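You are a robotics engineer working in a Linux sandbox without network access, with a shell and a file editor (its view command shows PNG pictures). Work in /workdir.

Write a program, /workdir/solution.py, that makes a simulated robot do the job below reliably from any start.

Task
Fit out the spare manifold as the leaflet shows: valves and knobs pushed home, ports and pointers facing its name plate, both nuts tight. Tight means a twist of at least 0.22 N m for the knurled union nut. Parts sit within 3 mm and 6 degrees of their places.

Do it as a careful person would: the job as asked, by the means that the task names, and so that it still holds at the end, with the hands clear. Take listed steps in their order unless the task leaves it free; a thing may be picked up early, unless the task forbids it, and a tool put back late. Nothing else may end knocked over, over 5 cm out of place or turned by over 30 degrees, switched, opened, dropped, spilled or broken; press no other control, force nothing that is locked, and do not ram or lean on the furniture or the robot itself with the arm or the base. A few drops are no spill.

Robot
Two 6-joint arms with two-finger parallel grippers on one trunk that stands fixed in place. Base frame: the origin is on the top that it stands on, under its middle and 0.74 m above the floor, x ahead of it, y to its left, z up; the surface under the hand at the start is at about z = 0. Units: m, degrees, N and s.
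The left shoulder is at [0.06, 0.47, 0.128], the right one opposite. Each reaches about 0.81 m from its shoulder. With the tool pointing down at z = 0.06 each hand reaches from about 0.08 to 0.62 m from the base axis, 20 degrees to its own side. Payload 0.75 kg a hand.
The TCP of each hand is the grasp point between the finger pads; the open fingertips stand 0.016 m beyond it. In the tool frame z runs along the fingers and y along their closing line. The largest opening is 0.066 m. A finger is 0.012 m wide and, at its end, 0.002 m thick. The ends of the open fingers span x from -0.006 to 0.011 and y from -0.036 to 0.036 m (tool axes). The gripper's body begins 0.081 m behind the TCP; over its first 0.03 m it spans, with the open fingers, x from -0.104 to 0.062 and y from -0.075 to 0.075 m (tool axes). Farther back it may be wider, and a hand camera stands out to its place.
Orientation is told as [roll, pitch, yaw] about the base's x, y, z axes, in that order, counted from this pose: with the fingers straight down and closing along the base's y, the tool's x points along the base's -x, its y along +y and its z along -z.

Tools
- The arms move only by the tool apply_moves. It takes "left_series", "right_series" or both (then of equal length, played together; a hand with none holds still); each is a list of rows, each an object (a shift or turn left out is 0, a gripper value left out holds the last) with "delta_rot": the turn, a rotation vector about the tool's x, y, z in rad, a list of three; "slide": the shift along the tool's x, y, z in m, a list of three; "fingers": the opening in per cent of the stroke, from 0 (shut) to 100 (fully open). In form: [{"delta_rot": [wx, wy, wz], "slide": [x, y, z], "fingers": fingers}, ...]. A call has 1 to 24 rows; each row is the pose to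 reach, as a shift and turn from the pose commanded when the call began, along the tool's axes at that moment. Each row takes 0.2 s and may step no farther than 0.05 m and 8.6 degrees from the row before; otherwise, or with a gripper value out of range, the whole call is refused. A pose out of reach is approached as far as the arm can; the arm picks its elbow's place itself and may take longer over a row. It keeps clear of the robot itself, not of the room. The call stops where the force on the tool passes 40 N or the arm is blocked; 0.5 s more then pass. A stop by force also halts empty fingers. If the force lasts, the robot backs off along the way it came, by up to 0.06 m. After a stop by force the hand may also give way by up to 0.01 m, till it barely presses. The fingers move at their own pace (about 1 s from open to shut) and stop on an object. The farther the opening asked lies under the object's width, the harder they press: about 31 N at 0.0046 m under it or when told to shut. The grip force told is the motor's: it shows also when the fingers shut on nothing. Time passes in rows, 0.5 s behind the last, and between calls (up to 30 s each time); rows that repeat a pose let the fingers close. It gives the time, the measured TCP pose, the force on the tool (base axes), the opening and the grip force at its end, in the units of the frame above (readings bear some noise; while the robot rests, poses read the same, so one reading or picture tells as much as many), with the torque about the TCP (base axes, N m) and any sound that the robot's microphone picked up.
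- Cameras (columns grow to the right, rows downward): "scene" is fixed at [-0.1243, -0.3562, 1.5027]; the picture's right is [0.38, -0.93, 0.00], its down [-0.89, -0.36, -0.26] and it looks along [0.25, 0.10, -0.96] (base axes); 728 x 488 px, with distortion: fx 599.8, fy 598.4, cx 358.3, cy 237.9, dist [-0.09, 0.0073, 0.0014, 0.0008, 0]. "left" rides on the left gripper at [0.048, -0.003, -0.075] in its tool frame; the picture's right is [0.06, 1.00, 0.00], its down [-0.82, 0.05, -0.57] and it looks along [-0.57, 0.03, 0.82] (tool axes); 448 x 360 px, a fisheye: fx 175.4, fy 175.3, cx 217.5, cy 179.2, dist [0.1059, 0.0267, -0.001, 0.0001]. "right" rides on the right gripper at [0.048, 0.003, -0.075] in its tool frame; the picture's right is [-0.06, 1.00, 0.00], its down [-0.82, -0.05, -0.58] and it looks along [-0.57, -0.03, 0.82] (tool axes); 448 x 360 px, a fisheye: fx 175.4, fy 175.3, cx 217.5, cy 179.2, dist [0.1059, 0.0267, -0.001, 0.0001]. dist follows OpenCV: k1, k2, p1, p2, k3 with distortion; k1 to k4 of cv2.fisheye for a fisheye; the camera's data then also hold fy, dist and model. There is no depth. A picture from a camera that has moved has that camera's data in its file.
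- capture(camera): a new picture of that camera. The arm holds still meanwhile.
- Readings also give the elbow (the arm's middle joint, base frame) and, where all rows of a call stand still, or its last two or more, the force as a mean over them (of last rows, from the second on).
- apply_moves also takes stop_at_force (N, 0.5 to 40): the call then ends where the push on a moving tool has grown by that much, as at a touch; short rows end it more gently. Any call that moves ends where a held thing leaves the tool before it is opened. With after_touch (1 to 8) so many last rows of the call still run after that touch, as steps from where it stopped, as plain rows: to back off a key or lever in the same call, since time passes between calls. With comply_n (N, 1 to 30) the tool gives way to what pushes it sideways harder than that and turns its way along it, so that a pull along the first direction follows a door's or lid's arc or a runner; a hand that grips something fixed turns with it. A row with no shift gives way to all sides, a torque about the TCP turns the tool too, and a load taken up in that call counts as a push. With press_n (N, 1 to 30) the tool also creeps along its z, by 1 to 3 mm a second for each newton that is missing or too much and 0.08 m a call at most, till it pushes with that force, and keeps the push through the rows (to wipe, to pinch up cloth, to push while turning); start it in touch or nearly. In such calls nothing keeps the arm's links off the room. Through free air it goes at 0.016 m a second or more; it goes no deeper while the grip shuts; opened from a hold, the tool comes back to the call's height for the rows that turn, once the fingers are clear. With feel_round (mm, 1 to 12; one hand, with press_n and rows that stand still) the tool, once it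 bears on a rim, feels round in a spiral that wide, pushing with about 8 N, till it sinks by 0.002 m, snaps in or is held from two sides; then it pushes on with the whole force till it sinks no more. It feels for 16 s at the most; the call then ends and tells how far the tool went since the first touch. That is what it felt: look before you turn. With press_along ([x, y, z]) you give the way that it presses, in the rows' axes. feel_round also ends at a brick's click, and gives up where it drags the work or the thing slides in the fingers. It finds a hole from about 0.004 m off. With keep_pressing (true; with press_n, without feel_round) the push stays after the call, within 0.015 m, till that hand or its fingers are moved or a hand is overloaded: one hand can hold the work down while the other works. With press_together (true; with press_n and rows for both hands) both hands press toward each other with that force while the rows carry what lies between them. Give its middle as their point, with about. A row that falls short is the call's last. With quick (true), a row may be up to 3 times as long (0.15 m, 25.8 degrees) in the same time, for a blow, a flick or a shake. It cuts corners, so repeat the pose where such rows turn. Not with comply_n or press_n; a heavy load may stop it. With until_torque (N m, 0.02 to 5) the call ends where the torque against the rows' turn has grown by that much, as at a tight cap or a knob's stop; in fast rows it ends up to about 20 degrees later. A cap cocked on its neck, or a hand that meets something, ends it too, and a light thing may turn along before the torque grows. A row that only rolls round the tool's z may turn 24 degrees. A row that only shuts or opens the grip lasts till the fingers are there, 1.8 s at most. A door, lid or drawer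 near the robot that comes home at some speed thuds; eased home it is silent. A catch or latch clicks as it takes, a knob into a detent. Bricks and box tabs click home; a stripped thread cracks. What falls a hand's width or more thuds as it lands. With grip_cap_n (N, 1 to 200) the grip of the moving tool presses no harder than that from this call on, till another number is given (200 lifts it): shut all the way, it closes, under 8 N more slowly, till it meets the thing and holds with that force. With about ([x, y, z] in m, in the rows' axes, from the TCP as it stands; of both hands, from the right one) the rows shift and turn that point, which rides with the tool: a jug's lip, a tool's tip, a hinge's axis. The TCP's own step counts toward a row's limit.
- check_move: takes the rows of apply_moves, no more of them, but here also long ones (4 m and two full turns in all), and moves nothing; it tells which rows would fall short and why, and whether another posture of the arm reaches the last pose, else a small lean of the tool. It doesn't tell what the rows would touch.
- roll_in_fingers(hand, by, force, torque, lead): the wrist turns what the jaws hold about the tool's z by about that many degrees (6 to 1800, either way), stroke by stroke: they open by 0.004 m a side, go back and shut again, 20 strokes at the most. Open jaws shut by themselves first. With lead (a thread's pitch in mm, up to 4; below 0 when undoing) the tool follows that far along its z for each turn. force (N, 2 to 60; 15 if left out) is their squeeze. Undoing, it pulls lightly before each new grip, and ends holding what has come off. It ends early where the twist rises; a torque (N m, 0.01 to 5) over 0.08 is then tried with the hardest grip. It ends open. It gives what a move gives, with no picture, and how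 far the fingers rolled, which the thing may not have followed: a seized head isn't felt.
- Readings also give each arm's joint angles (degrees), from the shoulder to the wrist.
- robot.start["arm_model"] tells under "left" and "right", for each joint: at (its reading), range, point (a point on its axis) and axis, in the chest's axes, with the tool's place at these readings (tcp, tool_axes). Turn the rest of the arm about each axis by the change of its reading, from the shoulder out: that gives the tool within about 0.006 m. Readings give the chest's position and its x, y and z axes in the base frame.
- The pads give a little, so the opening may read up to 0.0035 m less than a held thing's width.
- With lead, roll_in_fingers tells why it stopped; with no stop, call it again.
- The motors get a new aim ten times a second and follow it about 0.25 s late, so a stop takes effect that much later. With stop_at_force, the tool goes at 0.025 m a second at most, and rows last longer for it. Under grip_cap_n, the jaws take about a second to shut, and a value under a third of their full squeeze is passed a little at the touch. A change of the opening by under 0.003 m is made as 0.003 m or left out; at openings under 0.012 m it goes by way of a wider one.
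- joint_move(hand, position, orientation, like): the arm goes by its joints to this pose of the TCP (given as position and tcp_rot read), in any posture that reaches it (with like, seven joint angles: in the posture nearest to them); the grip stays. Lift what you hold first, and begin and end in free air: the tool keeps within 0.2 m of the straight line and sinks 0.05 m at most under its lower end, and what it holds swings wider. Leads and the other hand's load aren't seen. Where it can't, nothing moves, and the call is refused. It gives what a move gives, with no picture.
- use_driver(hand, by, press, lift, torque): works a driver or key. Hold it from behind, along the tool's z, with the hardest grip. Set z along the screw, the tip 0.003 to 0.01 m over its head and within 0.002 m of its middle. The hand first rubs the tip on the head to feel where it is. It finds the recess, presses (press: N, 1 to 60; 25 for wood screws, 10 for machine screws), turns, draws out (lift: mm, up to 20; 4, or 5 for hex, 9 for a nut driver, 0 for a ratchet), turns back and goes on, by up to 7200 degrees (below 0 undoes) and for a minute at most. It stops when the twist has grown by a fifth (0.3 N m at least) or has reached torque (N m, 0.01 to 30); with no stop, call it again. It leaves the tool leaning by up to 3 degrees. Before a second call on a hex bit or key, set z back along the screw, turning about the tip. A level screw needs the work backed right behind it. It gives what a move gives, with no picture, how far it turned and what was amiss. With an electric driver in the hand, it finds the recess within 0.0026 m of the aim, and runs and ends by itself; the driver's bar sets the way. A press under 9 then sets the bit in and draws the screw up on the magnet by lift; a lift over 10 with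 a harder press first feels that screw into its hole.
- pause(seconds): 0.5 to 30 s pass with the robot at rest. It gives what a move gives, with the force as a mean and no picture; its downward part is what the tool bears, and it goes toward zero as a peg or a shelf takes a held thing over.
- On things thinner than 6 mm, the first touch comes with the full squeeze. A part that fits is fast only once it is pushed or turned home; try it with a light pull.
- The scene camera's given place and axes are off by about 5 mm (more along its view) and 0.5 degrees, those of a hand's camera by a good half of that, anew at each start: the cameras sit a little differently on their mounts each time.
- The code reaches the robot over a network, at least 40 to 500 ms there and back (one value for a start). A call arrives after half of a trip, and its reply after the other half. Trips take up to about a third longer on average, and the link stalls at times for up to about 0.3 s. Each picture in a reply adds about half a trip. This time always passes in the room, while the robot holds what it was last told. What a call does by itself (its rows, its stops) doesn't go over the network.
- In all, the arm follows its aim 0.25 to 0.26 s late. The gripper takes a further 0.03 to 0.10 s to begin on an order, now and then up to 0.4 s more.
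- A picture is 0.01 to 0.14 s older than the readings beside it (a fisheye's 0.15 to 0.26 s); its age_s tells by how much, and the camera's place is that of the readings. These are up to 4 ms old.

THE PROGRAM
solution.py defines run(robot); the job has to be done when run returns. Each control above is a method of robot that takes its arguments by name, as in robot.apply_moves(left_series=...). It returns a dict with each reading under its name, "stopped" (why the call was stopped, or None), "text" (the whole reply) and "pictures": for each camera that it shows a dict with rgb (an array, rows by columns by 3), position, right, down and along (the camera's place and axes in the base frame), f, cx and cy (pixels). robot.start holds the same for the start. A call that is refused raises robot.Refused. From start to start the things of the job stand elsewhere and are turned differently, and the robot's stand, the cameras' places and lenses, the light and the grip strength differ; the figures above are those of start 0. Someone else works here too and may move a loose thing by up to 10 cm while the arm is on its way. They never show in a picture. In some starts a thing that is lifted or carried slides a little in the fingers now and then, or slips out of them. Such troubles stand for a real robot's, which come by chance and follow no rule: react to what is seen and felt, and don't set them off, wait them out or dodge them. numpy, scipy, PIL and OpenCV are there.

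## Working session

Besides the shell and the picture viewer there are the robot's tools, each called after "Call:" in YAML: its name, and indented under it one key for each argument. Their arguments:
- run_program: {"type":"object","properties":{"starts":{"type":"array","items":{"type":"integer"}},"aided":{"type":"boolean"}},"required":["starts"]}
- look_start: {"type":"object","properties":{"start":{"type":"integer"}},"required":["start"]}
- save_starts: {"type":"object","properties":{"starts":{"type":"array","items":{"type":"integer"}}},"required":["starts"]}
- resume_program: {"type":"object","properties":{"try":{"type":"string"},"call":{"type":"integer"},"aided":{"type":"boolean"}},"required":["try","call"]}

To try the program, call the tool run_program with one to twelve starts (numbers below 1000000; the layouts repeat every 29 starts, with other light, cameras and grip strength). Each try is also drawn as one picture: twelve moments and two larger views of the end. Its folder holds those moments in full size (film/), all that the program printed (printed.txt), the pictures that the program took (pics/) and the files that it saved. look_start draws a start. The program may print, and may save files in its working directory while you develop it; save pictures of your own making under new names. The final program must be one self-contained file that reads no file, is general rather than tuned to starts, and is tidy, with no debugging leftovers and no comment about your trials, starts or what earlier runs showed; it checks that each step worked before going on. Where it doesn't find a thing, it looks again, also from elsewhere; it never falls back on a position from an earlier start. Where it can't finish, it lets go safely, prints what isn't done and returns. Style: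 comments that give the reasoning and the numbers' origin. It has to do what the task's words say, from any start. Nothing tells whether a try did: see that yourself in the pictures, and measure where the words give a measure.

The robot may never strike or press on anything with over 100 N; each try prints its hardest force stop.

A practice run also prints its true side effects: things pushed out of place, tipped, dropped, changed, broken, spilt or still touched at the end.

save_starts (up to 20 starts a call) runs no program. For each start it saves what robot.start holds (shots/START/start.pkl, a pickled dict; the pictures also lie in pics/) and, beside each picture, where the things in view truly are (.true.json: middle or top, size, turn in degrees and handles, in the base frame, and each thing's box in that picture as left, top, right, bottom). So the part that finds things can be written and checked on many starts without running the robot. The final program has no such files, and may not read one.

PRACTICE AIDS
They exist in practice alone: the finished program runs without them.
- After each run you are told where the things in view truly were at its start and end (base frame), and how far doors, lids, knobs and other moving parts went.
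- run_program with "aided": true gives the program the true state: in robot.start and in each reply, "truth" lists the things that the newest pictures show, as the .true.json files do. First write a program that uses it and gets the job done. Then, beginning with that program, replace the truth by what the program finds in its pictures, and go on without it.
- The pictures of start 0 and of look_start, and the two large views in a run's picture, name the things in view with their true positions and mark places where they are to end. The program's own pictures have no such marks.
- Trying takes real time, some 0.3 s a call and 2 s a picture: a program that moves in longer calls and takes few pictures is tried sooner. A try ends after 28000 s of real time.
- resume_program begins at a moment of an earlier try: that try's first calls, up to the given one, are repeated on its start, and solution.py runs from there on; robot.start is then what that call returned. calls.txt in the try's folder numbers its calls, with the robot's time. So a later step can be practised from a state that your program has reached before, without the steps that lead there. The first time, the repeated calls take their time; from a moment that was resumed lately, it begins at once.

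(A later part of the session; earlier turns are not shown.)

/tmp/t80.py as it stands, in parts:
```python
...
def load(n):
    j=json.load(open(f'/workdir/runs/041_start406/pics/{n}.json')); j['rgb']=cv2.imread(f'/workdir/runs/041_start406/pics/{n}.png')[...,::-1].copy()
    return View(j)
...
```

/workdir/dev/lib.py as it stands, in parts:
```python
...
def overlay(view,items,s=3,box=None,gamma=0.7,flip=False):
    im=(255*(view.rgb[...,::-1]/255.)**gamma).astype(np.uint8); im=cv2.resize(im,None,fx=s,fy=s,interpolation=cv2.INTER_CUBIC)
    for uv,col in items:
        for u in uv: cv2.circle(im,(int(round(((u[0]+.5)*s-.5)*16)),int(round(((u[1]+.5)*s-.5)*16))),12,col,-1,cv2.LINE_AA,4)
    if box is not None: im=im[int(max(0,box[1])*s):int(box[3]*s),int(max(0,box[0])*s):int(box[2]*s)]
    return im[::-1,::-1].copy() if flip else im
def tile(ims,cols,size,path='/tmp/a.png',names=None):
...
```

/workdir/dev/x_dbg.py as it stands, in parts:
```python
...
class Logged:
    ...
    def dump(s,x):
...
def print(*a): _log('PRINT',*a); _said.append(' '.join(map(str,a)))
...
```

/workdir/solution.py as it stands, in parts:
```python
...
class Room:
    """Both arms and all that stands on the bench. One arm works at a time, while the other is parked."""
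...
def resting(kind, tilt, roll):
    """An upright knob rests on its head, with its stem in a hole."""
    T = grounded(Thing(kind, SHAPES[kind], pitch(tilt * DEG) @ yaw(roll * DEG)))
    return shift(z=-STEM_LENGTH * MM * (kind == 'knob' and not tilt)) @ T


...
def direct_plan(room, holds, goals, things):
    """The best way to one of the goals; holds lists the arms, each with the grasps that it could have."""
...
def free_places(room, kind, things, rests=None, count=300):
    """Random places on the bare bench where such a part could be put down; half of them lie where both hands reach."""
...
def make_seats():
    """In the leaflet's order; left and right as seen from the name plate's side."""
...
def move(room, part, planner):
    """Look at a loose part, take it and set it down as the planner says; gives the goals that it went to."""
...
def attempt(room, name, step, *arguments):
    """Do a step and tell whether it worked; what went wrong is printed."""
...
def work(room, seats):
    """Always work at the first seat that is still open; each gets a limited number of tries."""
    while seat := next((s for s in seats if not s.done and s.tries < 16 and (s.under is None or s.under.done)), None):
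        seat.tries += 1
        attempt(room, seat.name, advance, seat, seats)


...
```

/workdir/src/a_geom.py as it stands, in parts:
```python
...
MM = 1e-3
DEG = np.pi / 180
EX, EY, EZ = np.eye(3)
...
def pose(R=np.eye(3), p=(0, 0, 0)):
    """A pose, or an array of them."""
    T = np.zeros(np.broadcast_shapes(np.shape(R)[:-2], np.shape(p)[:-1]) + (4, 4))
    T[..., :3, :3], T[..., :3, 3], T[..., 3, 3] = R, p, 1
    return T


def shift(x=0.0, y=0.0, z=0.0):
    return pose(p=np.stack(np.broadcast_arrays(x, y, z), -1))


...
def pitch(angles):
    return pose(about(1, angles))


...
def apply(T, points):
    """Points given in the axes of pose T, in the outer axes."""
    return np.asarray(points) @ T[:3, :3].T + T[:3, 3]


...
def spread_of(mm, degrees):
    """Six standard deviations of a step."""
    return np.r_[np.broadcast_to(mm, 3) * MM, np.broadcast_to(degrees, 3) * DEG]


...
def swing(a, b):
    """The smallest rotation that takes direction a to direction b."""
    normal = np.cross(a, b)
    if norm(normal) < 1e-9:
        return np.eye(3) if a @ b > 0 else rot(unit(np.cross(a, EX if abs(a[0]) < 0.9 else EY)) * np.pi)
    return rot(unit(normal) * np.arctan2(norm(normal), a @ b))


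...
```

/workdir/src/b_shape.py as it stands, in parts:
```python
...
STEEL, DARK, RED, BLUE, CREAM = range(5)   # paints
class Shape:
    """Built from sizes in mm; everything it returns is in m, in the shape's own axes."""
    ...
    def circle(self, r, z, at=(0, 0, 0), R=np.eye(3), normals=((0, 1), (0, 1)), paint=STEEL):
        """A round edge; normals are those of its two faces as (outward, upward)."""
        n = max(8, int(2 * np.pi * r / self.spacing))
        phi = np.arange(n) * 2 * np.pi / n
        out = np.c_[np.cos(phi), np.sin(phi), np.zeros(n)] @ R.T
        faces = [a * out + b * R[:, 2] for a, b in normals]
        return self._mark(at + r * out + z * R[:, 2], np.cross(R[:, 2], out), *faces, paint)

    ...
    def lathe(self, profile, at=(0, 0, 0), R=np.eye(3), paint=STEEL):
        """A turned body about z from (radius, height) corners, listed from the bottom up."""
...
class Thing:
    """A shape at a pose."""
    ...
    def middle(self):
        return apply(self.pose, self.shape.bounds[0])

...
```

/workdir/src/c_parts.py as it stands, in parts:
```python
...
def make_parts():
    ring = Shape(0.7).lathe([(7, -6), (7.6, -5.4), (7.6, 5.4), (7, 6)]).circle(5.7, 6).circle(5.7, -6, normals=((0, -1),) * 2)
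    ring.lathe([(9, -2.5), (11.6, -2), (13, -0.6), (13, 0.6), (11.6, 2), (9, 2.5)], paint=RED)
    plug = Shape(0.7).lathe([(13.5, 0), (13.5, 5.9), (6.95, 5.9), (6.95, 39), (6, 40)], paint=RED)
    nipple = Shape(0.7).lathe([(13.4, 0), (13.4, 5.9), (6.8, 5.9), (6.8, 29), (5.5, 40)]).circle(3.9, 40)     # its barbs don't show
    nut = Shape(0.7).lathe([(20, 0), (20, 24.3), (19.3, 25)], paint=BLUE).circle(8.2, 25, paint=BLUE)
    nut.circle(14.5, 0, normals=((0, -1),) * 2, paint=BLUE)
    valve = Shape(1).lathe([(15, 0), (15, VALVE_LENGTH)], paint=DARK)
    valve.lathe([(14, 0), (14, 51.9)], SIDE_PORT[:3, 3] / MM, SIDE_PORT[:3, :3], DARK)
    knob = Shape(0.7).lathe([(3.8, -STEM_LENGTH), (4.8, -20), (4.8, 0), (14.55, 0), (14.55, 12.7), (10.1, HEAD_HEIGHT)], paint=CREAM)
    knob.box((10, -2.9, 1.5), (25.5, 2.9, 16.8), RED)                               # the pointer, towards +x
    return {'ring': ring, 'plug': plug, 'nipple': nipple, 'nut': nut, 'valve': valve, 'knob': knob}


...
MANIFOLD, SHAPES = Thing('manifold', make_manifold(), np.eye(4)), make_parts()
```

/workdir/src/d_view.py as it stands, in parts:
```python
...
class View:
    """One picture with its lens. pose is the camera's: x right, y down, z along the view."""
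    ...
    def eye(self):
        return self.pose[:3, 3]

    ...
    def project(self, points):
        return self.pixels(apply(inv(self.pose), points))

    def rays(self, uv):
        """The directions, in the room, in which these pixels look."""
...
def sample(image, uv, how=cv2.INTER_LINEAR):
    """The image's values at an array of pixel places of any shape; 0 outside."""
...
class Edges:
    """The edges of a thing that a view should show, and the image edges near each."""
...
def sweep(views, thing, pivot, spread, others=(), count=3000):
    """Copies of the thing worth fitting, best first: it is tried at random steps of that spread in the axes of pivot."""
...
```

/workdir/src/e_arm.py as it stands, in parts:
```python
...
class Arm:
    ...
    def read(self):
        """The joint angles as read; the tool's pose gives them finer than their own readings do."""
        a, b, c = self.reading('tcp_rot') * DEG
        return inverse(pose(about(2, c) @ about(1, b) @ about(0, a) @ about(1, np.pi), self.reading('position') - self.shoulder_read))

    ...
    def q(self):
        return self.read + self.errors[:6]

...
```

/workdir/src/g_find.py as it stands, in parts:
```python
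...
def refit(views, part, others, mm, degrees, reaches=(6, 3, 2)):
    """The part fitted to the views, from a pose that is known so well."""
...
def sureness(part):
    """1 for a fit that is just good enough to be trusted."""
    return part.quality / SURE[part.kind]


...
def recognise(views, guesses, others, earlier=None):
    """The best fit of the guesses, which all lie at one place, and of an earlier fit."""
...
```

View /tmp/a.png

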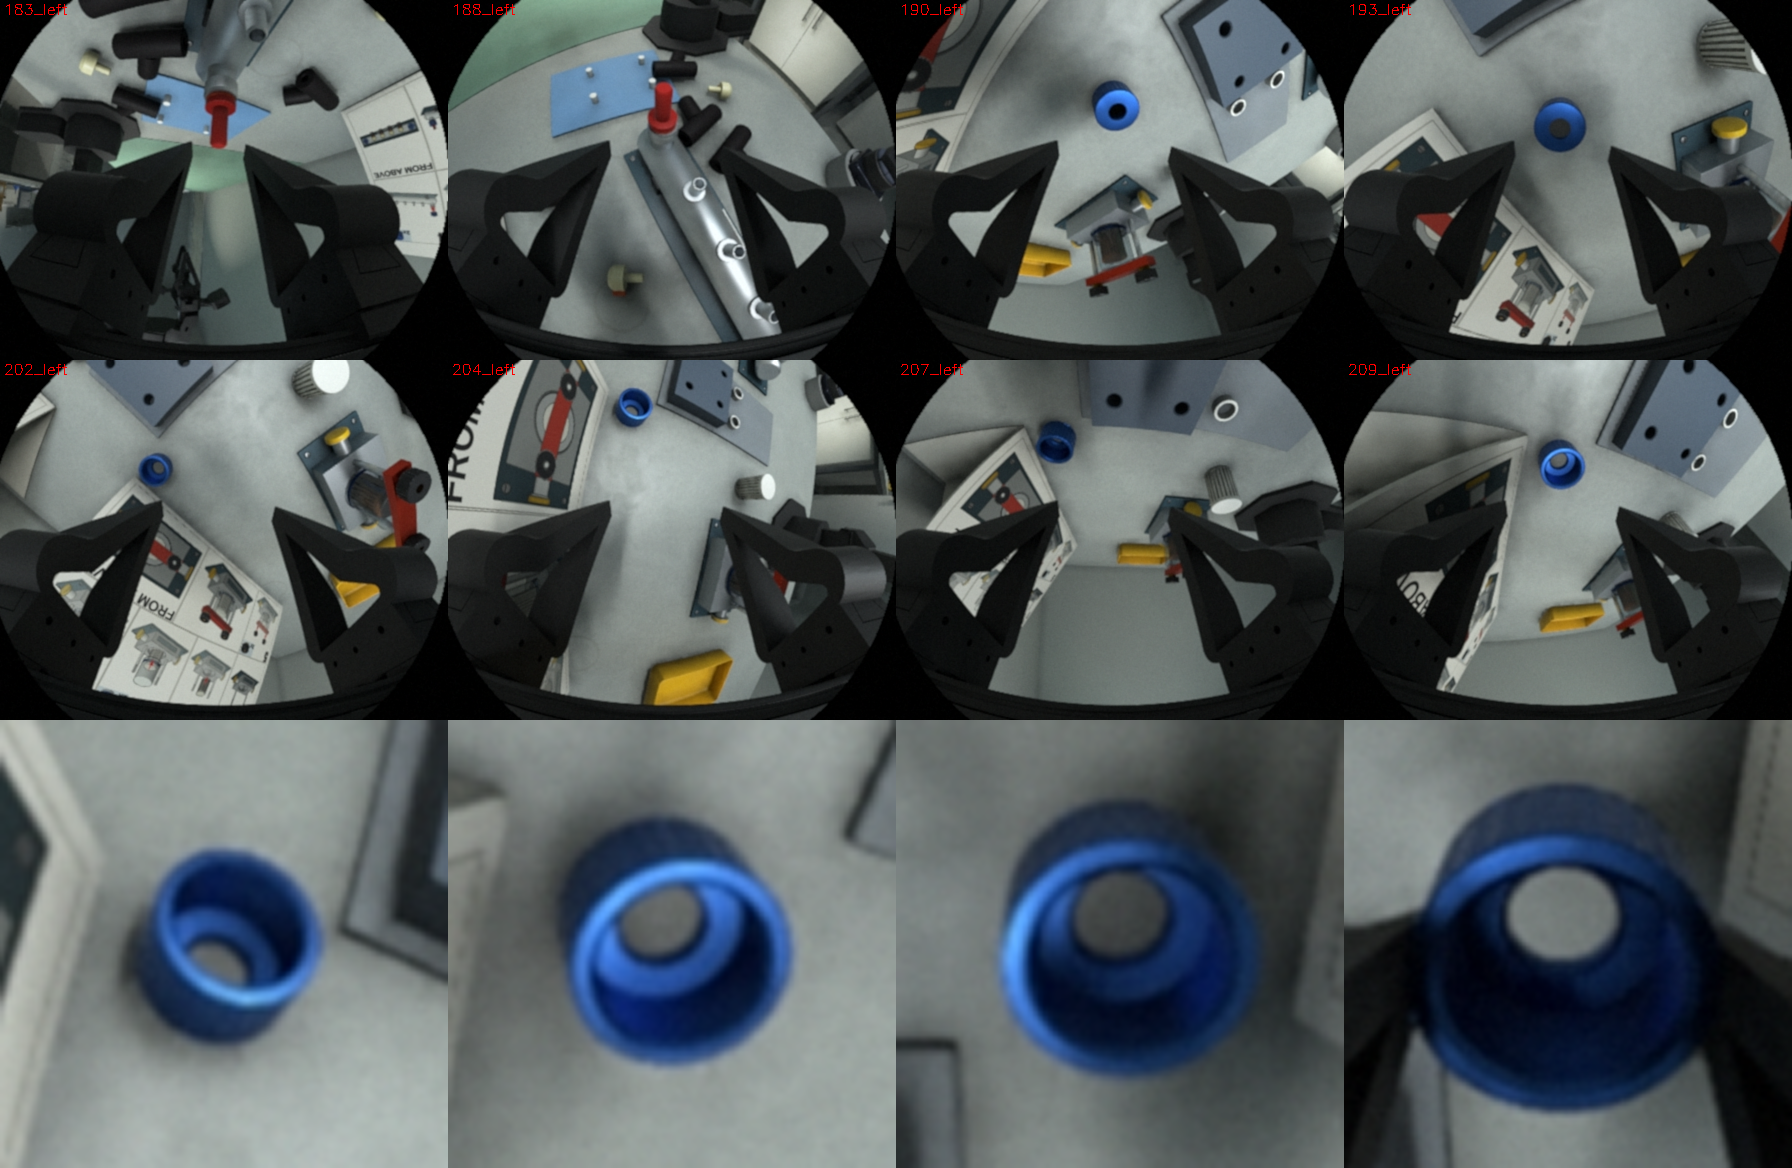

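```bash
cd /workdir; cat dev/lib.py | head -70; cat dev/x_stand.py; cat dev/x_fault.py | head -60; cat dev/build.py; cat src/i_plan.py
```

```text
import sys,pickle,glob,json,time,os
sys.path.insert(0,'/workdir/dev')
for _f in sorted(glob.glob('/workdir/src/*.py')): exec(compile(open(_f).read(),_f,'exec'))
np.set_printoptions(precision=2,suppress=True,linewidth=200)
SU=spread_of(1,1)
def load_log(path):
    out=[]
    with open(path+'/log.pkl','rb') as f:
        while True:
            try: out.append(pickle.load(f))
            except EOFError: return out
def overlay(view,items,s=3,box=None,gamma=0.7,flip=False):
    im=(255*(view.rgb[...,::-1]/255.)**gamma).astype(np.uint8); im=cv2.resize(im,None,fx=s,fy=s,interpolation=cv2.INTER_CUBIC)
    for uv,col in items:
        for u in uv: cv2.circle(im,(int(round(((u[0]+.5)*s-.5)*16)),int(round(((u[1]+.5)*s-.5)*16))),12,col,-1,cv2.LINE_AA,4)
    if box is not None: im=im[int(max(0,box[1])*s):int(box[3]*s),int(max(0,box[0])*s):int(box[2]*s)]
    return im[::-1,::-1].copy() if flip else im
def tile(ims,cols,size,path='/tmp/a.png',names=None):
    out=[]
    for i,im in enumerate(ims):
        o=np.zeros((size[1],size[0],3),np.uint8)
        if im.size:
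            f=min(size[0]/im.shape[1],size[1]/im.shape[0]); im=cv2.resize(im,None,fx=f,fy=f,interpolation=cv2.INTER_AREA if f<1 else cv2.INTER_CUBIC)[:size[1],:size[0]]; o[:im.shape[0],:im.shape[1]]=im
        if names: cv2.putText(o,str(names[i]),(3,14),0,.45,(0,0,255),1,cv2.LINE_AA)
        out.append(o)
    while len(out)%cols: out.append(np.zeros_like(out[0]))
    cv2.imwrite(path,np.vstack([np.hstack(out[i:i+cols]) for i in range(0,len(out),cols)]))
class End(BaseException): pass
class Replay:
    """Plays a log back, whatever the program asks: moves return the readings before the next capture."""
    class Refused(Exception): pass
    def __init__(s,path): s.L=load_log(path); s.start=s.L[0][2]; s.i=1
    def __getattr__(s,n):
        def f(**k):
            if s.i>=len(s.L): raise End()
            m,kk,r=s.L[s.i][:3]
            if m!=n: raise End('diverged at %d: %s vs %s'%(s.i,n,m))
            s.i+=1; return r
        return f
class Kin:
    """A robot without physics or pictures, for trying the motion planning."""
    class Refused(Exception): pass
    def __init__(s,start):
        s.start=start; s.state=dict(start); s.t=0; s.calls=0; s.aim={}
    def _set(s,h,T):
        s.aim[h]=T; R=T[:3,:3]@about(1,np.pi); s.state=dict(s.state)
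        s.state[h+'_position']=T[:3,3]; s.state[h+'_tcp_rot']=np.array([np.arctan2(R[2,1],R[2,2]),-np.arcsin(R[2,0]),np.arctan2(R[1,0],R[0,0])])/DEG
        s.state['stopped']=None; s.state['text']=''; s.state['t']=s.t; return s.state
    def joint_move(s,hand,position,orientation,like=None): s.t+=3; a,b,c=np.array(orientation)*DEG; return s._set(hand,pose(about(2,c)@about(1,b)@about(0,a)@about(1,np.pi),position))
    def pause(s,seconds): s.t+=seconds; return s.state
    def capture(s,camera): return {'pictures':{camera:s.start['pictures'][camera]}}
    def apply_moves(s,left_series=None,right_series=None,**o):
        h='left' if left_series else 'right'; rows=left_series or right_series; s.t+=.2*len(rows)+.7; s.calls+=1; last=np.eye(4)
        for r in rows:
            T=nudged(np.eye(4),np.r_[r['slide'],r['delta_rot']]); d=step_between(last,T); last=T
            assert norm(d[:3])<=.05 and (norm(d[3:])<=8.6*DEG or norm(d[3:5])<1e-4 and abs(d[5])<24*DEG),d
            if 'fingers' in r: s.state[h+'_width']=r['fingers']*FULL_OPENING/100
        return s._set(h,s.aim[h]@last)
NAMES={'centring ring':'ring','hose nipple':'nipple','blanking plug':'plug','manifold y valve':'valve','cream stem knob':'knob','knurled union nut':'nut'}
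def truth_of(L,first=False):
    """all things that the log's replies named: {(name,centre): entry}"""
    out={}
    for n,k,r in (l[:3] for l in L):
        T=r.get('truth') or []
        for t in (T if isinstance(T,list) else T.get('things',[])): out[(t['name'],tuple(t['centre']))]=t
    return list(out.values())
def man_y(L):
    for t in truth_of(L):
        if t['name']=='new cartridge': return t['centre'][1]-.42
        if t['name']=='red clamp bar': return t['centre'][1]-.57
def run(robot):
    room, seats = Room(robot), make_seats()
    attempt(room, 'Survey', take_stock)
    for kind, tilt, roll, n in (('valve', 180, 0, 3), ('knob', 180, 0, 1)):
        for part in [p for p in room.parts if p.kind == kind][:n]:
            def stand(room):
                move(room, part, lambda holds, things: direct_plan(room, holds, free_places(room, kind, things, [(resting(kind, tilt, roll), 0)]), things))
            print('stand', kind, attempt(room, 'stand', stand), np.round(part.middle, 3), round(part.pose[2, 2], 2))
            for arm in room.arms:
                if arm.load: attempt(room, 'aside', put_aside, arm, seats[6 if kind == 'valve' else 10])
    real, n = plan_for, [0]
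    def forced(room, kind, holds, goals, things):
        plan = real(room, kind, holds, goals, things)
        if plan.goals is not goals:
            n[0] += 1
            if n[0] in (1, 4): plan = Plan()
        print('plan', kind, round(plan.cost, 1), plan.goals is goals)
        return plan
    globals()['plan_for'] = forced
    work(room, seats[6:])
    attempt(room, 'Winding up', wind_up)
    print([s.name for s in seats[6:] if not s.done])
_MS=make_seats
def make_seats(): return _MS()[:6]
_BR=bring; _faked=set()
def bring(room,seat,loose):
    pick=int(abs(room.arms[0].base[1,3])*1e4)%2
    fake=(('left centring ring','blanking plug'),('right centring ring','hose nipple'))[pick]
    if seat.name in fake and seat.name not in _faked:
        _faked.add(seat.name); p=max(loose,key=lambda p:abs(p.middle[0])); _log('FAKE',seat.name,_p(p))
        p.pose=seat.pose_at(seat.home); seat.part=p; seat.done=True
    else: _BR(room,seat,loose)
"""build.py [extra files]: concatenates src/*.py (+ extras) into solution.py"""
import sys,glob
parts=[open(f).read().strip('\n') for f in sorted(glob.glob('/workdir/src/*.py'))+sys.argv[1:]]
open('/workdir/solution.py','w').write('\n\n\n'.join(parts)+'\n')
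# ---------------------------------------------------------------------------------------------
# Planning: which hand takes a part, by which grasp, and where it sets it down.
# ---------------------------------------------------------------------------------------------

BACK, LIFT = 0.055, 0.05                       # the hand comes and goes along its z; a part is lifted straight up
NARROW, WIDE = 8 * MM, 16 * MM                 # how much wider than the part the fingers open
# The round bands by which a part can be held, in mm: place along its axis (or another), width, how
# far the fingertips reach past that axis; and a cost for those that hold it less well.
BANDS = {'ring': [(0, 26, 3.5, 0), (0, 26, 2.5, 0.8)], 'nut': [(15, 40, 8, 0), (17, 40, 4, 1), (10, 40, 4, 1)],
         'plug': [(25, 13.9, 8, 0), (25, 13.9, 4.5, 0.6), (33, 13.9, 4.5, 1.2)],
         'nipple': [(25, 13.4, 8, 0), (25, 13.4, 4.5, 0.6), (32, 13, 4.5, 1.2)],
         'valve': [(14, 30, 8, 0), (7, 30, 7, 0.6), (14, 30, 3.5, 1), (70, 30, 7, 0.8), (44, 28, 7, 1.5, SIDE_PORT)],
         'knob': [(7, 28.8, 5.5, 0), (7, 28.8, 3.5, 1), (-12, 9.5, 4.5, 1.5)]}
GRASP = np.dtype([('pose', float, (4, 4)), ('band', float, (4, 4)), ('width', float), ('cost', float)])
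TURNS = np.arange(-165, 181, 15) * DEG


def grasp_table(poses, width, band=np.eye(4), cost=0.0):
    """Grasps as records: the tool's and the band's poses in the part's axes, the band's width, and the cost."""
    table = np.zeros(len(poses), GRASP)
    table['pose'], table['band'], table['width'], table['cost'] = poses, band, width, cost
    return table


@functools.cache
def grasps_of(kind):
    """The fingers close across a band, from any side and at any lean to its axis, wherever they clear the part itself."""
    side, lean = (a.ravel() for a in np.meshgrid(TURNS, TURNS))
    part, tables = [Thing(kind, SHAPES[kind], np.eye(4))], []
    for height, width, reach, cost, *axis in BANDS[kind]:
        band = (axis[0] if axis else np.eye(4)) @ shift(z=height * MM)
        poses = band @ yaw(side) @ pitch(np.pi + lean) @ shift(-PAD_X * MM, 0, (reach - TIP_Z) * MM)
        # A lean above 0 puts the camera on the side of the part's foot, where it sees less of the seat.
        table = grasp_table(poses, width * MM, band, cost + 0.3 * ramp(abs(lean), 0, np.pi / 2) * (1 + (lean > 0)))
        for wider, back, least in ((0, 0, -0.3), (NARROW, 0, 2), (NARROW, 12, 2), (NARROW, 24, 2)):
            hand = np.vstack([fingers_at(width * MM + wider), BODY])
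            table = table[gaps(placed(table['pose'] @ shift(z=-back * MM), hand), part, bench=False).min(1) > least * MM]
        tables.append(table)
    return np.concatenate(tables)


def hold_costs(arm, poses, grasps, things, lift=LIFT):
    """What it costs to hold a part at each of the poses (rows) by each of the grasps (columns); inf where it can't be."""
    tools = (poses[:, None] @ grasps['pose']).reshape(-1, 4, 4)
    widths = np.tile(grasps['width'], len(poses)) + NARROW
    cost = np.full(len(tools), np.inf)
    downward = np.flatnonzero(tools[:, 2, 2] < 0.05)
    for some in np.array_split(downward, len(downward) // 400 + 1):
        q = arm.solve(tools[some])
        some, q = some[joint_margin(q) > 0], q[joint_margin(q) > 0]
        some = some[arm.room_at(q, widths[some], things) > 0.3 * MM]
        # The way in along the tool's z, and the way up.
        way = np.concatenate([tools[some, None] @ shift(z=-BACK * np.array([0.07, 0.25, 0.6, 1])),
                              shift(z=lift * np.array([0.4, 1])) @ tools[some, None]], 1)
        q = arm.solve(way)
        spare = arm.room_at(q, widths[some, None], things).min(1)
        smooth = np.ptp(q, axis=1).max(1) < 40 * DEG
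        total = strain(q).max(1) + 4 * ramp(spare, 9 * MM, 0) ** 2 + 0.6 * ramp(tools[some, 2, 2], -1, 0)
        total += 3 * ramp(arm.leeway(q[:, 0]), 15 * MM, 0)
        cost[some] = np.where(smooth & (spare > 0.3 * MM), total, np.inf)
    return cost.reshape(len(poses), len(grasps))


def holds_of(room, part, things):
    """Each arm with the best grasps by which it can take the part, the taking added to their cost."""
    holds = []
    for arm in room.arms:
        grasps = grasps_of(part.kind).copy()
        grasps['cost'] += hold_costs(arm, part.pose[None], grasps, things)[0]
        if not on_bench(part):                 # the shut fingers must not take hold of its seat as well
            grasps['cost'][gaps(placed(part.pose @ grasps['pose'], fingers_at(grasps['width'])), things).min(1) < 0] = np.inf
        for R in part.failed:
            alike = np.trace(R.T @ part.pose[:3, :3] @ grasps['pose'][:, :3, :3], axis1=1, axis2=2)
            grasps['cost'] += 2 * ramp(alike, 2, 2.9)                # from 60 down to 18 degrees apart
        grasps = grasps[np.argsort(grasps['cost'])[:150]]
        holds.append((arm, grasps[np.isfinite(grasps['cost'])]))
    return holds


def taking_cost(holds, rank=0):
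    """The cost of the best grasp, or of the one that has so many better ones."""
    return np.sort(np.concatenate([np.full(rank + 1, np.inf), *(grasps['cost'] for _, grasps in holds)]))[rank]


class Goals:
    """Poses at which a part is to be let go, each with a cost. On a seat, it first touches
    higher up by entry, and has gone in far enough when it is no higher than by play."""

    def __init__(self, poses, costs, entry=0.0, play=np.inf):
        self.poses, self.costs, self.entry, self.play = poses, costs, entry, play

    def rate(self, arm, grasps, things, higher=0.0):
        return hold_costs(arm, shift(z=higher) @ self.poses, grasps, things, self.entry + 0.018) + self.costs[:, None] + grasps['cost']


class Plan:
    def __init__(self, cost=np.inf, arm=None, grasp=None, goals=None):
        self.cost, self.arm, self.grasp, self.goals = cost, arm, grasp, goals


def cheapest(plans):
    return min(plans, key=lambda plan: plan.cost, default=Plan())


def direct_plan(room, holds, goals, things):
    """The best way to one of the goals; holds lists the arms, each with the grasps that it could have."""
    plans = []
    for arm, grasps in holds:
        costs = goals.rate(arm, grasps, things).min(0, initial=np.inf)
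        if len(costs):
            plans.append(Plan(costs.min() + 0.3 * (arm is not room.working), arm, grasps[costs.argmin()], goals))
    return cheapest(plans)


def free_places(room, kind, things, rests=None, count=300):
    """Random places on the bare bench where such a part could be put down; half of them lie where both hands reach."""
    ways = [(rest @ yaw(roll * is_round(kind)), cost) for rest, cost in rests or RESTS[kind] if np.isfinite(cost) for roll in TURNS]
    # As a last resort, a part that has slid is lowered from straight above, as far as it or the fingers allow.
    ways += [(shift(z=gap) @ grounded(arm.load.at(pitch(np.pi) @ arm.load.pose)), 30 + 300 * gap)
             for arm in room.arms if arm.load for gap in (0, 6 * MM, 16 * MM)] * len(TURNS)
    poses, costs = (np.array(column) for column in zip(*(ways[i] for i in room.random.integers(len(ways), size=4 * count))))
    # The bench ends 0.3 m in front of the manifold.
    x, y, turned = room.random.uniform((-0.2, -0.42, -np.pi), (0.2, 0.42, np.pi), (4 * count, 3)).T
    y[::2] = y[::2] / 3 + room.arms[0].base[1, 3]
    poses = shift(x, y) @ yaw(turned) @ poses
    outline = placed(poses, SHAPES[kind].skin[::3, :3]) * (1, 1, 0)
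    spare = np.minimum(*(gaps(outline + z * EZ, things, bench=False).min(1) for z in (3 * MM, 30 * MM)))
    free = np.flatnonzero(spare > 10 * MM)[:count]
    return Goals(poses[free], costs[free] + ramp(spare[free], 20 * MM, 10 * MM))


def staging_plan(room, kind, holds, goals, things):
    """The best way to put a part down so that it can be taken on to the goals, by either hand and a new grasp."""
    places = free_places(room, kind, things)
    there = np.min([places.rate(arm, grasps, things).min(1, initial=np.inf) for arm, grasps in holds], 0)
    shoulder = min((arm.shoulder[:3, 3] for arm in room.arms), key=lambda at: norm(at - goals.poses[0, :3, 3]))
    too_far = 20 * np.maximum(norm(places.poses[:, :3, 3] - shoulder) - 0.52, 0)
    best = np.argsort(there + too_far)[:min(np.isfinite(there).sum(), 40)]
    onward = [15 + too_far[best]]                # where no grasp leads on, it has at least come nearer
    for arm in room.arms:
        take = hold_costs(arm, places.poses[best], grasps_of(kind), things)
        used = np.flatnonzero(np.isfinite(take).any(0))
        onward.append((take[:, used] + goals.rate(arm, grasps_of(kind)[used], things).min(0)).min(1, initial=np.inf))
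    # Each further grasp is one more chance of a slip.
    return direct_plan(room, holds, Goals(places.poses[best], places.costs[best] + np.min(onward, 0) + 2), things)


def plan_for(room, kind, holds, goals, things):
    plan = direct_plan(room, holds, goals, things)
    return plan if plan.cost < 6 else cheapest([plan, staging_plan(room, kind, holds, goals, things)])
```

```bash
cd /workdir; export OMP_NUM_THREADS=1; cat > dev/t90.py <<'E'
"""radial profile of the nut's open end"""
from lib import *
def raw(run,name):
    p=json.load(open('/workdir/runs/%s/pics/%s.json'%(run,name))); p['rgb']=cv2.imread('/workdir/runs/%s/pics/%s.png'%(run,name))[...,::-1].copy(); return View(p)
bare=Shape(0.7).lathe([(20, 0), (20, 24.3), (19.3, 25)], paint=BLUE)
if __name__=='__main__':
  ims=[]
  for name,uv in (('204_left',(185,47)),('209_left',(217,105)),('213_left',(218,125)),('705_left',(217,97)),('709_right',(216,122)),('833_right',(220,105))):
    v=raw('044_start417',name); r=v.rays(np.array([uv],float))[0]; m=v.eye+r*(0.0125-v.eye[2])/r[2]
    t=Thing('nut',bare,shift(m[0],m[1],0.025)@pitch(np.pi))
    t=max((refit([v],p,[],(8,8,12),(4,4,1),(8,6,3,2)) for p in [t]+sweep([v],t,shift(*t.middle),spread_of((4,4,8),3))[:3]),key=lambda p:p.share)
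    phi=np.arange(72)*5*DEG; rs=np.arange(10,22.1,0.25)
    P=np.stack([rs[:,None]*np.cos(phi),rs[:,None]*np.sin(phi),0*rs[:,None]*phi],-1)*MM
    uvs=v.project(apply(t.pose,P.reshape(-1,3))).reshape(len(rs),-1,2)
    L=sample((v.rgb.astype(np.float32)**2).sum(-1),uvs,cv2.INTER_CUBIC); g=np.diff(L,axis=0).mean(1); mid=(rs[1:]+rs[:-1])/2
    print(name,'share %.2f'%t.share,'z %.0f'%(t.middle[2]/MM),'rise at',mid[g.argmax()],'fall at',mid[g.argmin()])
    ims.append(overlay(v,[(Edges(v,t).uv,(0,255,0)),(uvs[26],(0,0,255))],8,(uv[0]-35,uv[1]-35,uv[0]+35,uv[1]+35)))
  tile(ims,3,(400,400))
E
cd dev; python t90.py
```

```text
204_left share 0.80 z 11 rise at 16.875 fall at 19.375
209_left share 0.84 z 9 rise at 17.375 fall at 19.625
213_left share 0.79 z 10 rise at 17.375 fall at 19.625
705_left share 0.88 z 9 rise at 17.125 fall at 19.375
709_right share 0.74 z 7 rise at 19.875 fall at 21.875
833_right share 0.81 z 10 rise at 17.375 fall at 21.875
```

View /tmp/a.png

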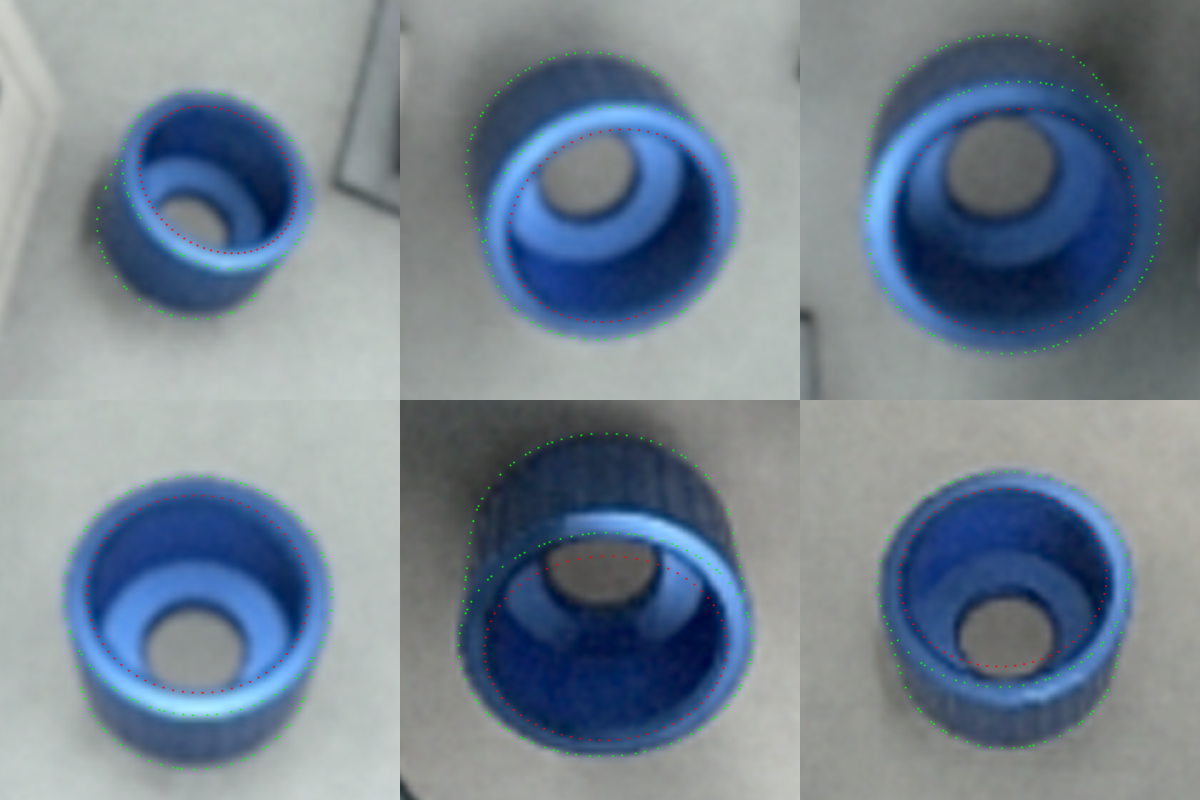

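```bash
cd /workdir; export OMP_NUM_THREADS=1; cat > dev/t91.py <<'E'
"""collects close views of nuts on the bench: cache/nuts.pkl"""
from t90 import *
full=Shape(0.7).lathe([(19.3,0),(20, .7), (20, 24.3), (19.3, 25)], paint=BLUE).circle(8.2, 25, paint=BLUE).circle(16.8, 0, normals=((0, -1),) * 2, paint=BLUE)
out=[]
for d in sorted(glob.glob('/workdir/runs/04[0-4]_start*')):
    run=os.path.basename(d); n=0
    for f in sorted(glob.glob(d+'/pics/*.json'),key=lambda f:int(os.path.basename(f).split('_')[0])):
        name=os.path.basename(f)[:-5]
        if 'scene' in name or 'true' in name: continue
        p=json.load(open(f))
        if not .11<p['position'][2]<.2: continue
        im=cv2.imread(f[:-5]+'.png')[20:150,140:300].astype(int)
        m=((im[...,0]>2.0*im[...,2]+8)).astype(np.uint8); m=cv2.morphologyEx(m,cv2.MORPH_CLOSE,np.ones((5,5)))
        k,lab,st,c=cv2.connectedComponentsWithStats(m)
        for i in range(1,k):
            x,y,w,h,a=st[i]
            if a<500 or y+h>=129 or x==0 or y==0 or x+w>=160: continue
            v=raw(run,name); uv=np.array([x+w/2+140,y+h/2+20]); r=v.rays(uv[None])[0]; dist=(0.0125-v.eye[2])/r[2]
            if not .75<min(w,h)/175.*dist/.04<1.2 or dist>.21: continue
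            mid=v.eye+r*dist; fits=[]
            for T in (shift(mid[0],mid[1],0),shift(mid[0],mid[1],0.025)@pitch(np.pi)):
                t=Thing('nut',full,T)
                fits.append(max((refit([v],q,[],(8,8,12),(4,4,1),(8,6,3,2)) for q in [t]+sweep([v],t,shift(*t.middle),spread_of((4,4,8),3),count=1000)[:2]),key=lambda q:q.share))
            out.append((run,name,uv,[q.pose for q in fits],[q.share for q in fits])); n+=1
    print(run,n,flush=True)
pickle.dump(out,open('/workdir/cache/nuts.pkl','wb'))
ims=[overlay(raw(r,n),[],2,(uv[0]-32,uv[1]-32,uv[0]+32,uv[1]+32)) for r,n,uv,_,_ in out]
tile(ims,18,(96,96),names=['%d %+.0f'%(i,100*(o[4][0]-o[4][1])) for i,o in enumerate(out)])
E
cd dev; time python t91.py | tr '\n' ' '
```

```text
040_start344 2 040_start345 1 040_start346 2 040_start347 2 040_start348 2 040_start349 2 040_start350 2 041_start400 3 041_start401 2 041_start402 2 041_start403 6 041_start404 3 041_start405 2 041_start406 2 042_start126 2 042_start406 3 042_start407 5 042_start408 4 042_start409 2 042_start410 1 042_start411 4 043_start410 0 043_start412 0 043_start413 2 044_start414 2 044_start415 3 044_start416 3 044_start417 14 044_start418 4 044_start419 3 044_start420 2 
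real	0m27.408s
user	0m21.127s
sys	0m0.724s
```

View /tmp/a.png

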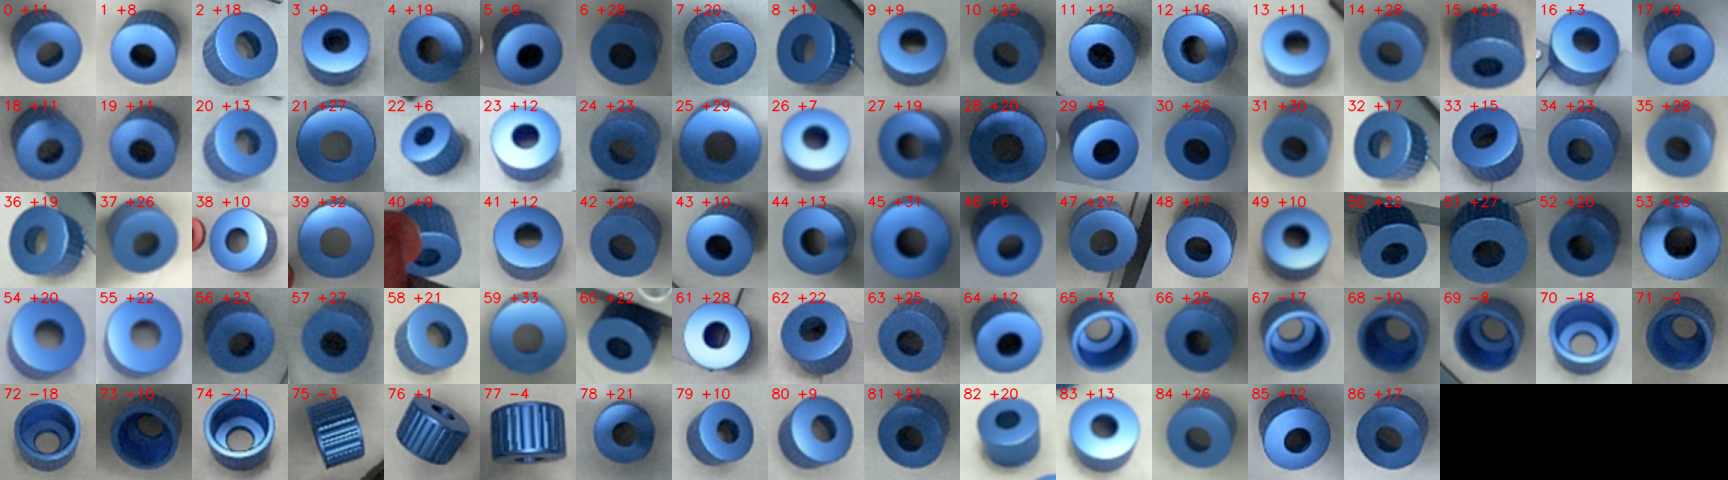

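```bash
cd /workdir; export OMP_NUM_THREADS=1; cat > dev/t92.py <<'E'
import lib
from t90 import *
D=pickle.load(open('/workdir/cache/nuts.pkl','rb')); inverted={65,67,68,69,70,71,72,73,74}
def make(r,ch):
    return Shape(0.7).lathe([(19.3,0),(20,.7)]*ch+[(20,0)]*(1-ch)+[(20, 24.3), (19.3, 25)], paint=BLUE).circle(8.2, 25, paint=BLUE).circle(r, 0, normals=((0, -1),) * 2, paint=BLUE)
for r,ch in ((14.5,0),(16.8,0),(16.8,1),(16.5,1)):
    lib.SHAPES['nut']=make(r,ch); rng=np.random.default_rng(1); res=[]
    for i,(run,name,uv,poses,shares) in enumerate(D):
        if i in (75,76,77,40): continue
        v=raw(run,name); flip=i in inverted; T=poses[flip]; up=T[:3,2]*(-1 if flip else 1); mid=apply(T,(0,0,.0125))
        v.pose=shift(0.1,0,.0125)@shift(*rng.normal(size=3)*(1,1,1.5)*MM)@pose(swing(up,EZ))@shift(*-mid)@v.pose
        A,B=shift(.1,0,0),shift(.1,0,.025)@pitch(np.pi)
        q=[refit([v],Thing('nut',lib.SHAPES['nut'],X),[],(5,5,1),(2,2,12)).quality for X in (A,B)]
        got=[recognise([v],[],[],Thing('nut',lib.SHAPES['nut'],X)) for X in (A,B)]
        res.append((i,flip,(q[0]-q[1])/max(q)*(-1 if flip else 1),sum((g.pose[2,2]<0)!=flip for g in got),sureness(got[flip]),got[flip].middle[2]/MM))
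    R=np.array(res,float); u=R[:,1]==0
    print(r,ch,'wrong upright',R[u,3].sum(),'of',2*u.sum(),'wrong inverted',R[~u,3].sum(),'of',2*(~u).sum(),'margins up',np.sort(R[u,2])[:4],'inv',np.sort(R[~u,2]),'sure',np.percentile(R[u,4],[0,10,50]),np.percentile(R[~u,4],[0,50]),'z',R[u,5].mean(),flush=True)
E
cd dev; time python t92.py
```

```text
14.5 0 wrong upright 0.0 of 148 wrong inverted 10.0 of 18 margins up [0.22 0.24 0.25 0.25] inv [-0.06 -0.06 -0.05 -0.05  0.01  0.01  0.01  0.06  0.12] sure [0.83 1.37 1.6 ] [1.08 1.17] z 12.13542809064723
16.8 0 wrong upright 0.0 of 148 wrong inverted 0.0 of 18 margins up [0.14 0.15 0.16 0.17] inv [0.11 0.17 0.18 0.19 0.19 0.21 0.24 0.25 0.35] sure [0.83 1.37 1.6 ] [1.28 1.45] z 12.13542809064723
16.8 1 wrong upright 0.0 of 148 wrong inverted 0.0 of 18 margins up [0.08 0.09 0.11 0.11] inv [0.09 0.15 0.15 0.17 0.2  0.23 0.23 0.24 0.33] sure [0.83 1.37 1.61] [1.26 1.45] z 12.282526940335384
16.5 1 wrong upright 0.0 of 148 wrong inverted 0.0 of 18 margins up [0.11 0.11 0.16 0.16] inv [0.1  0.16 0.17 0.19 0.2  0.22 0.23 0.23 0.33] sure [0.83 1.37 1.61] [1.27 1.44] z 12.282526940335384
real	0m34.448s
user	0m34.282s
sys	0m0.108s
```

```bash
cd /workdir; export OMP_NUM_THREADS=1; sed -i 's/nut.circle(14.5, 0, normals=((0, -1),) \* 2, paint=BLUE)/nut.circle(16.8, 0, normals=((0, -1),) * 2, paint=BLUE)/' src/c_parts.py; grep -n "nut.circle" src/c_parts.py; cat src/l_run.py
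cat > dev/x_crown.py <<'E'
def run(robot):
    room, seats = Room(robot), make_seats()
    attempt(room, 'Survey', take_stock)
    for part, tilts in zip([p for p in room.parts if p.kind == 'nut'], ((90, 180), (90,))):
        for tilt in tilts:
            def stand(room):
                move(room, part, lambda holds, things: direct_plan(room, holds, free_places(room, 'nut', things, [(resting('nut', tilt, 0), 0)]), things))
            print('stand', tilt, attempt(room, 'stand', stand), np.round(part.middle, 3), round(part.pose[2, 2], 2))
            for arm in room.arms:
                if arm.load: attempt(room, 'aside', put_aside, arm, seats[4])
        part.pose = part.pose @ shift(z=25 * MM) @ pitch(np.pi)
    real, look = move, inspect
    def moved(room, part, planner):
        before = part.pose[2, 2]; goals = real(room, part, planner)
        if part.kind == 'nut': print('moved nut', room.link.readings['t'], round(before, 2), '->', round(part.pose[2, 2], 2), np.round(part.middle, 3))
        return goals
    def looked(room, part, unlike=()):
        before = part.pose[:3, 2].copy(); views = look(room, part, unlike)
        if part.kind == 'nut' and not unlike: print('  inspect', np.round(before, 2), np.round(part.pose[:3, 2], 2))
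        return views
    globals().update(move=moved, inspect=looked)
    work(room, seats[:6])
    attempt(room, 'Winding up', wind_up)
    print([s.name for s in seats[:6] if not s.done])
E
python dev/build.py dev/x_crown.py; python -c "import ast;ast.parse(open('solution.py').read())"; grep -n "readings" src/e_arm.py | head -5
```

```text
31:    nut.circle(16.8, 0, normals=((0, -1),) * 2, paint=BLUE)
def wind_up(room):
    """Put down whatever is still held, and take the hands clear."""
    for arm in room.arms:
        if arm.load:
            put(room, arm, free_places(room, arm.load.kind, room.things()))
    if room.working:
        room.park(room.working)


def take_stock(room):
    views = survey(room)
    find_scenery(room, views)
    search(room, views)


def run(robot):
    room, seats = Room(robot), make_seats()
    if attempt(room, 'Survey', take_stock):
        work(room, seats)
        for _ in range(3):                     # turning a valve back drags its knob, so a mending is checked in its turn
            attempt(room, 'Last check', check_again, seats)
            if all(seat.done for seat in seats):
                break
            work(room, seats)
    any(attempt(room, 'Winding up', wind_up) for _ in range(3))
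    left = [seat.name for seat in seats if not seat.done]
    print(f'Not done: {", ".join(left)}' if left else 'The manifold is fitted out.')
78:    Both are fitted to commands and readings, and grow with the levers at which the links' weights hang."""
117:    """The line to the robot; it keeps the newest readings."""
120:        self.robot, self.readings = robot, robot.start
123:        self.readings = getattr(self.robot, name)(**arguments)
124:        return self.readings
```

```bash
cd /workdir; sed -i "s/room.link.readings\['t'\]/room.link.readings.get('t')/" dev/x_crown.py; python dev/build.py dev/x_crown.py
```

```text
(no output)
```

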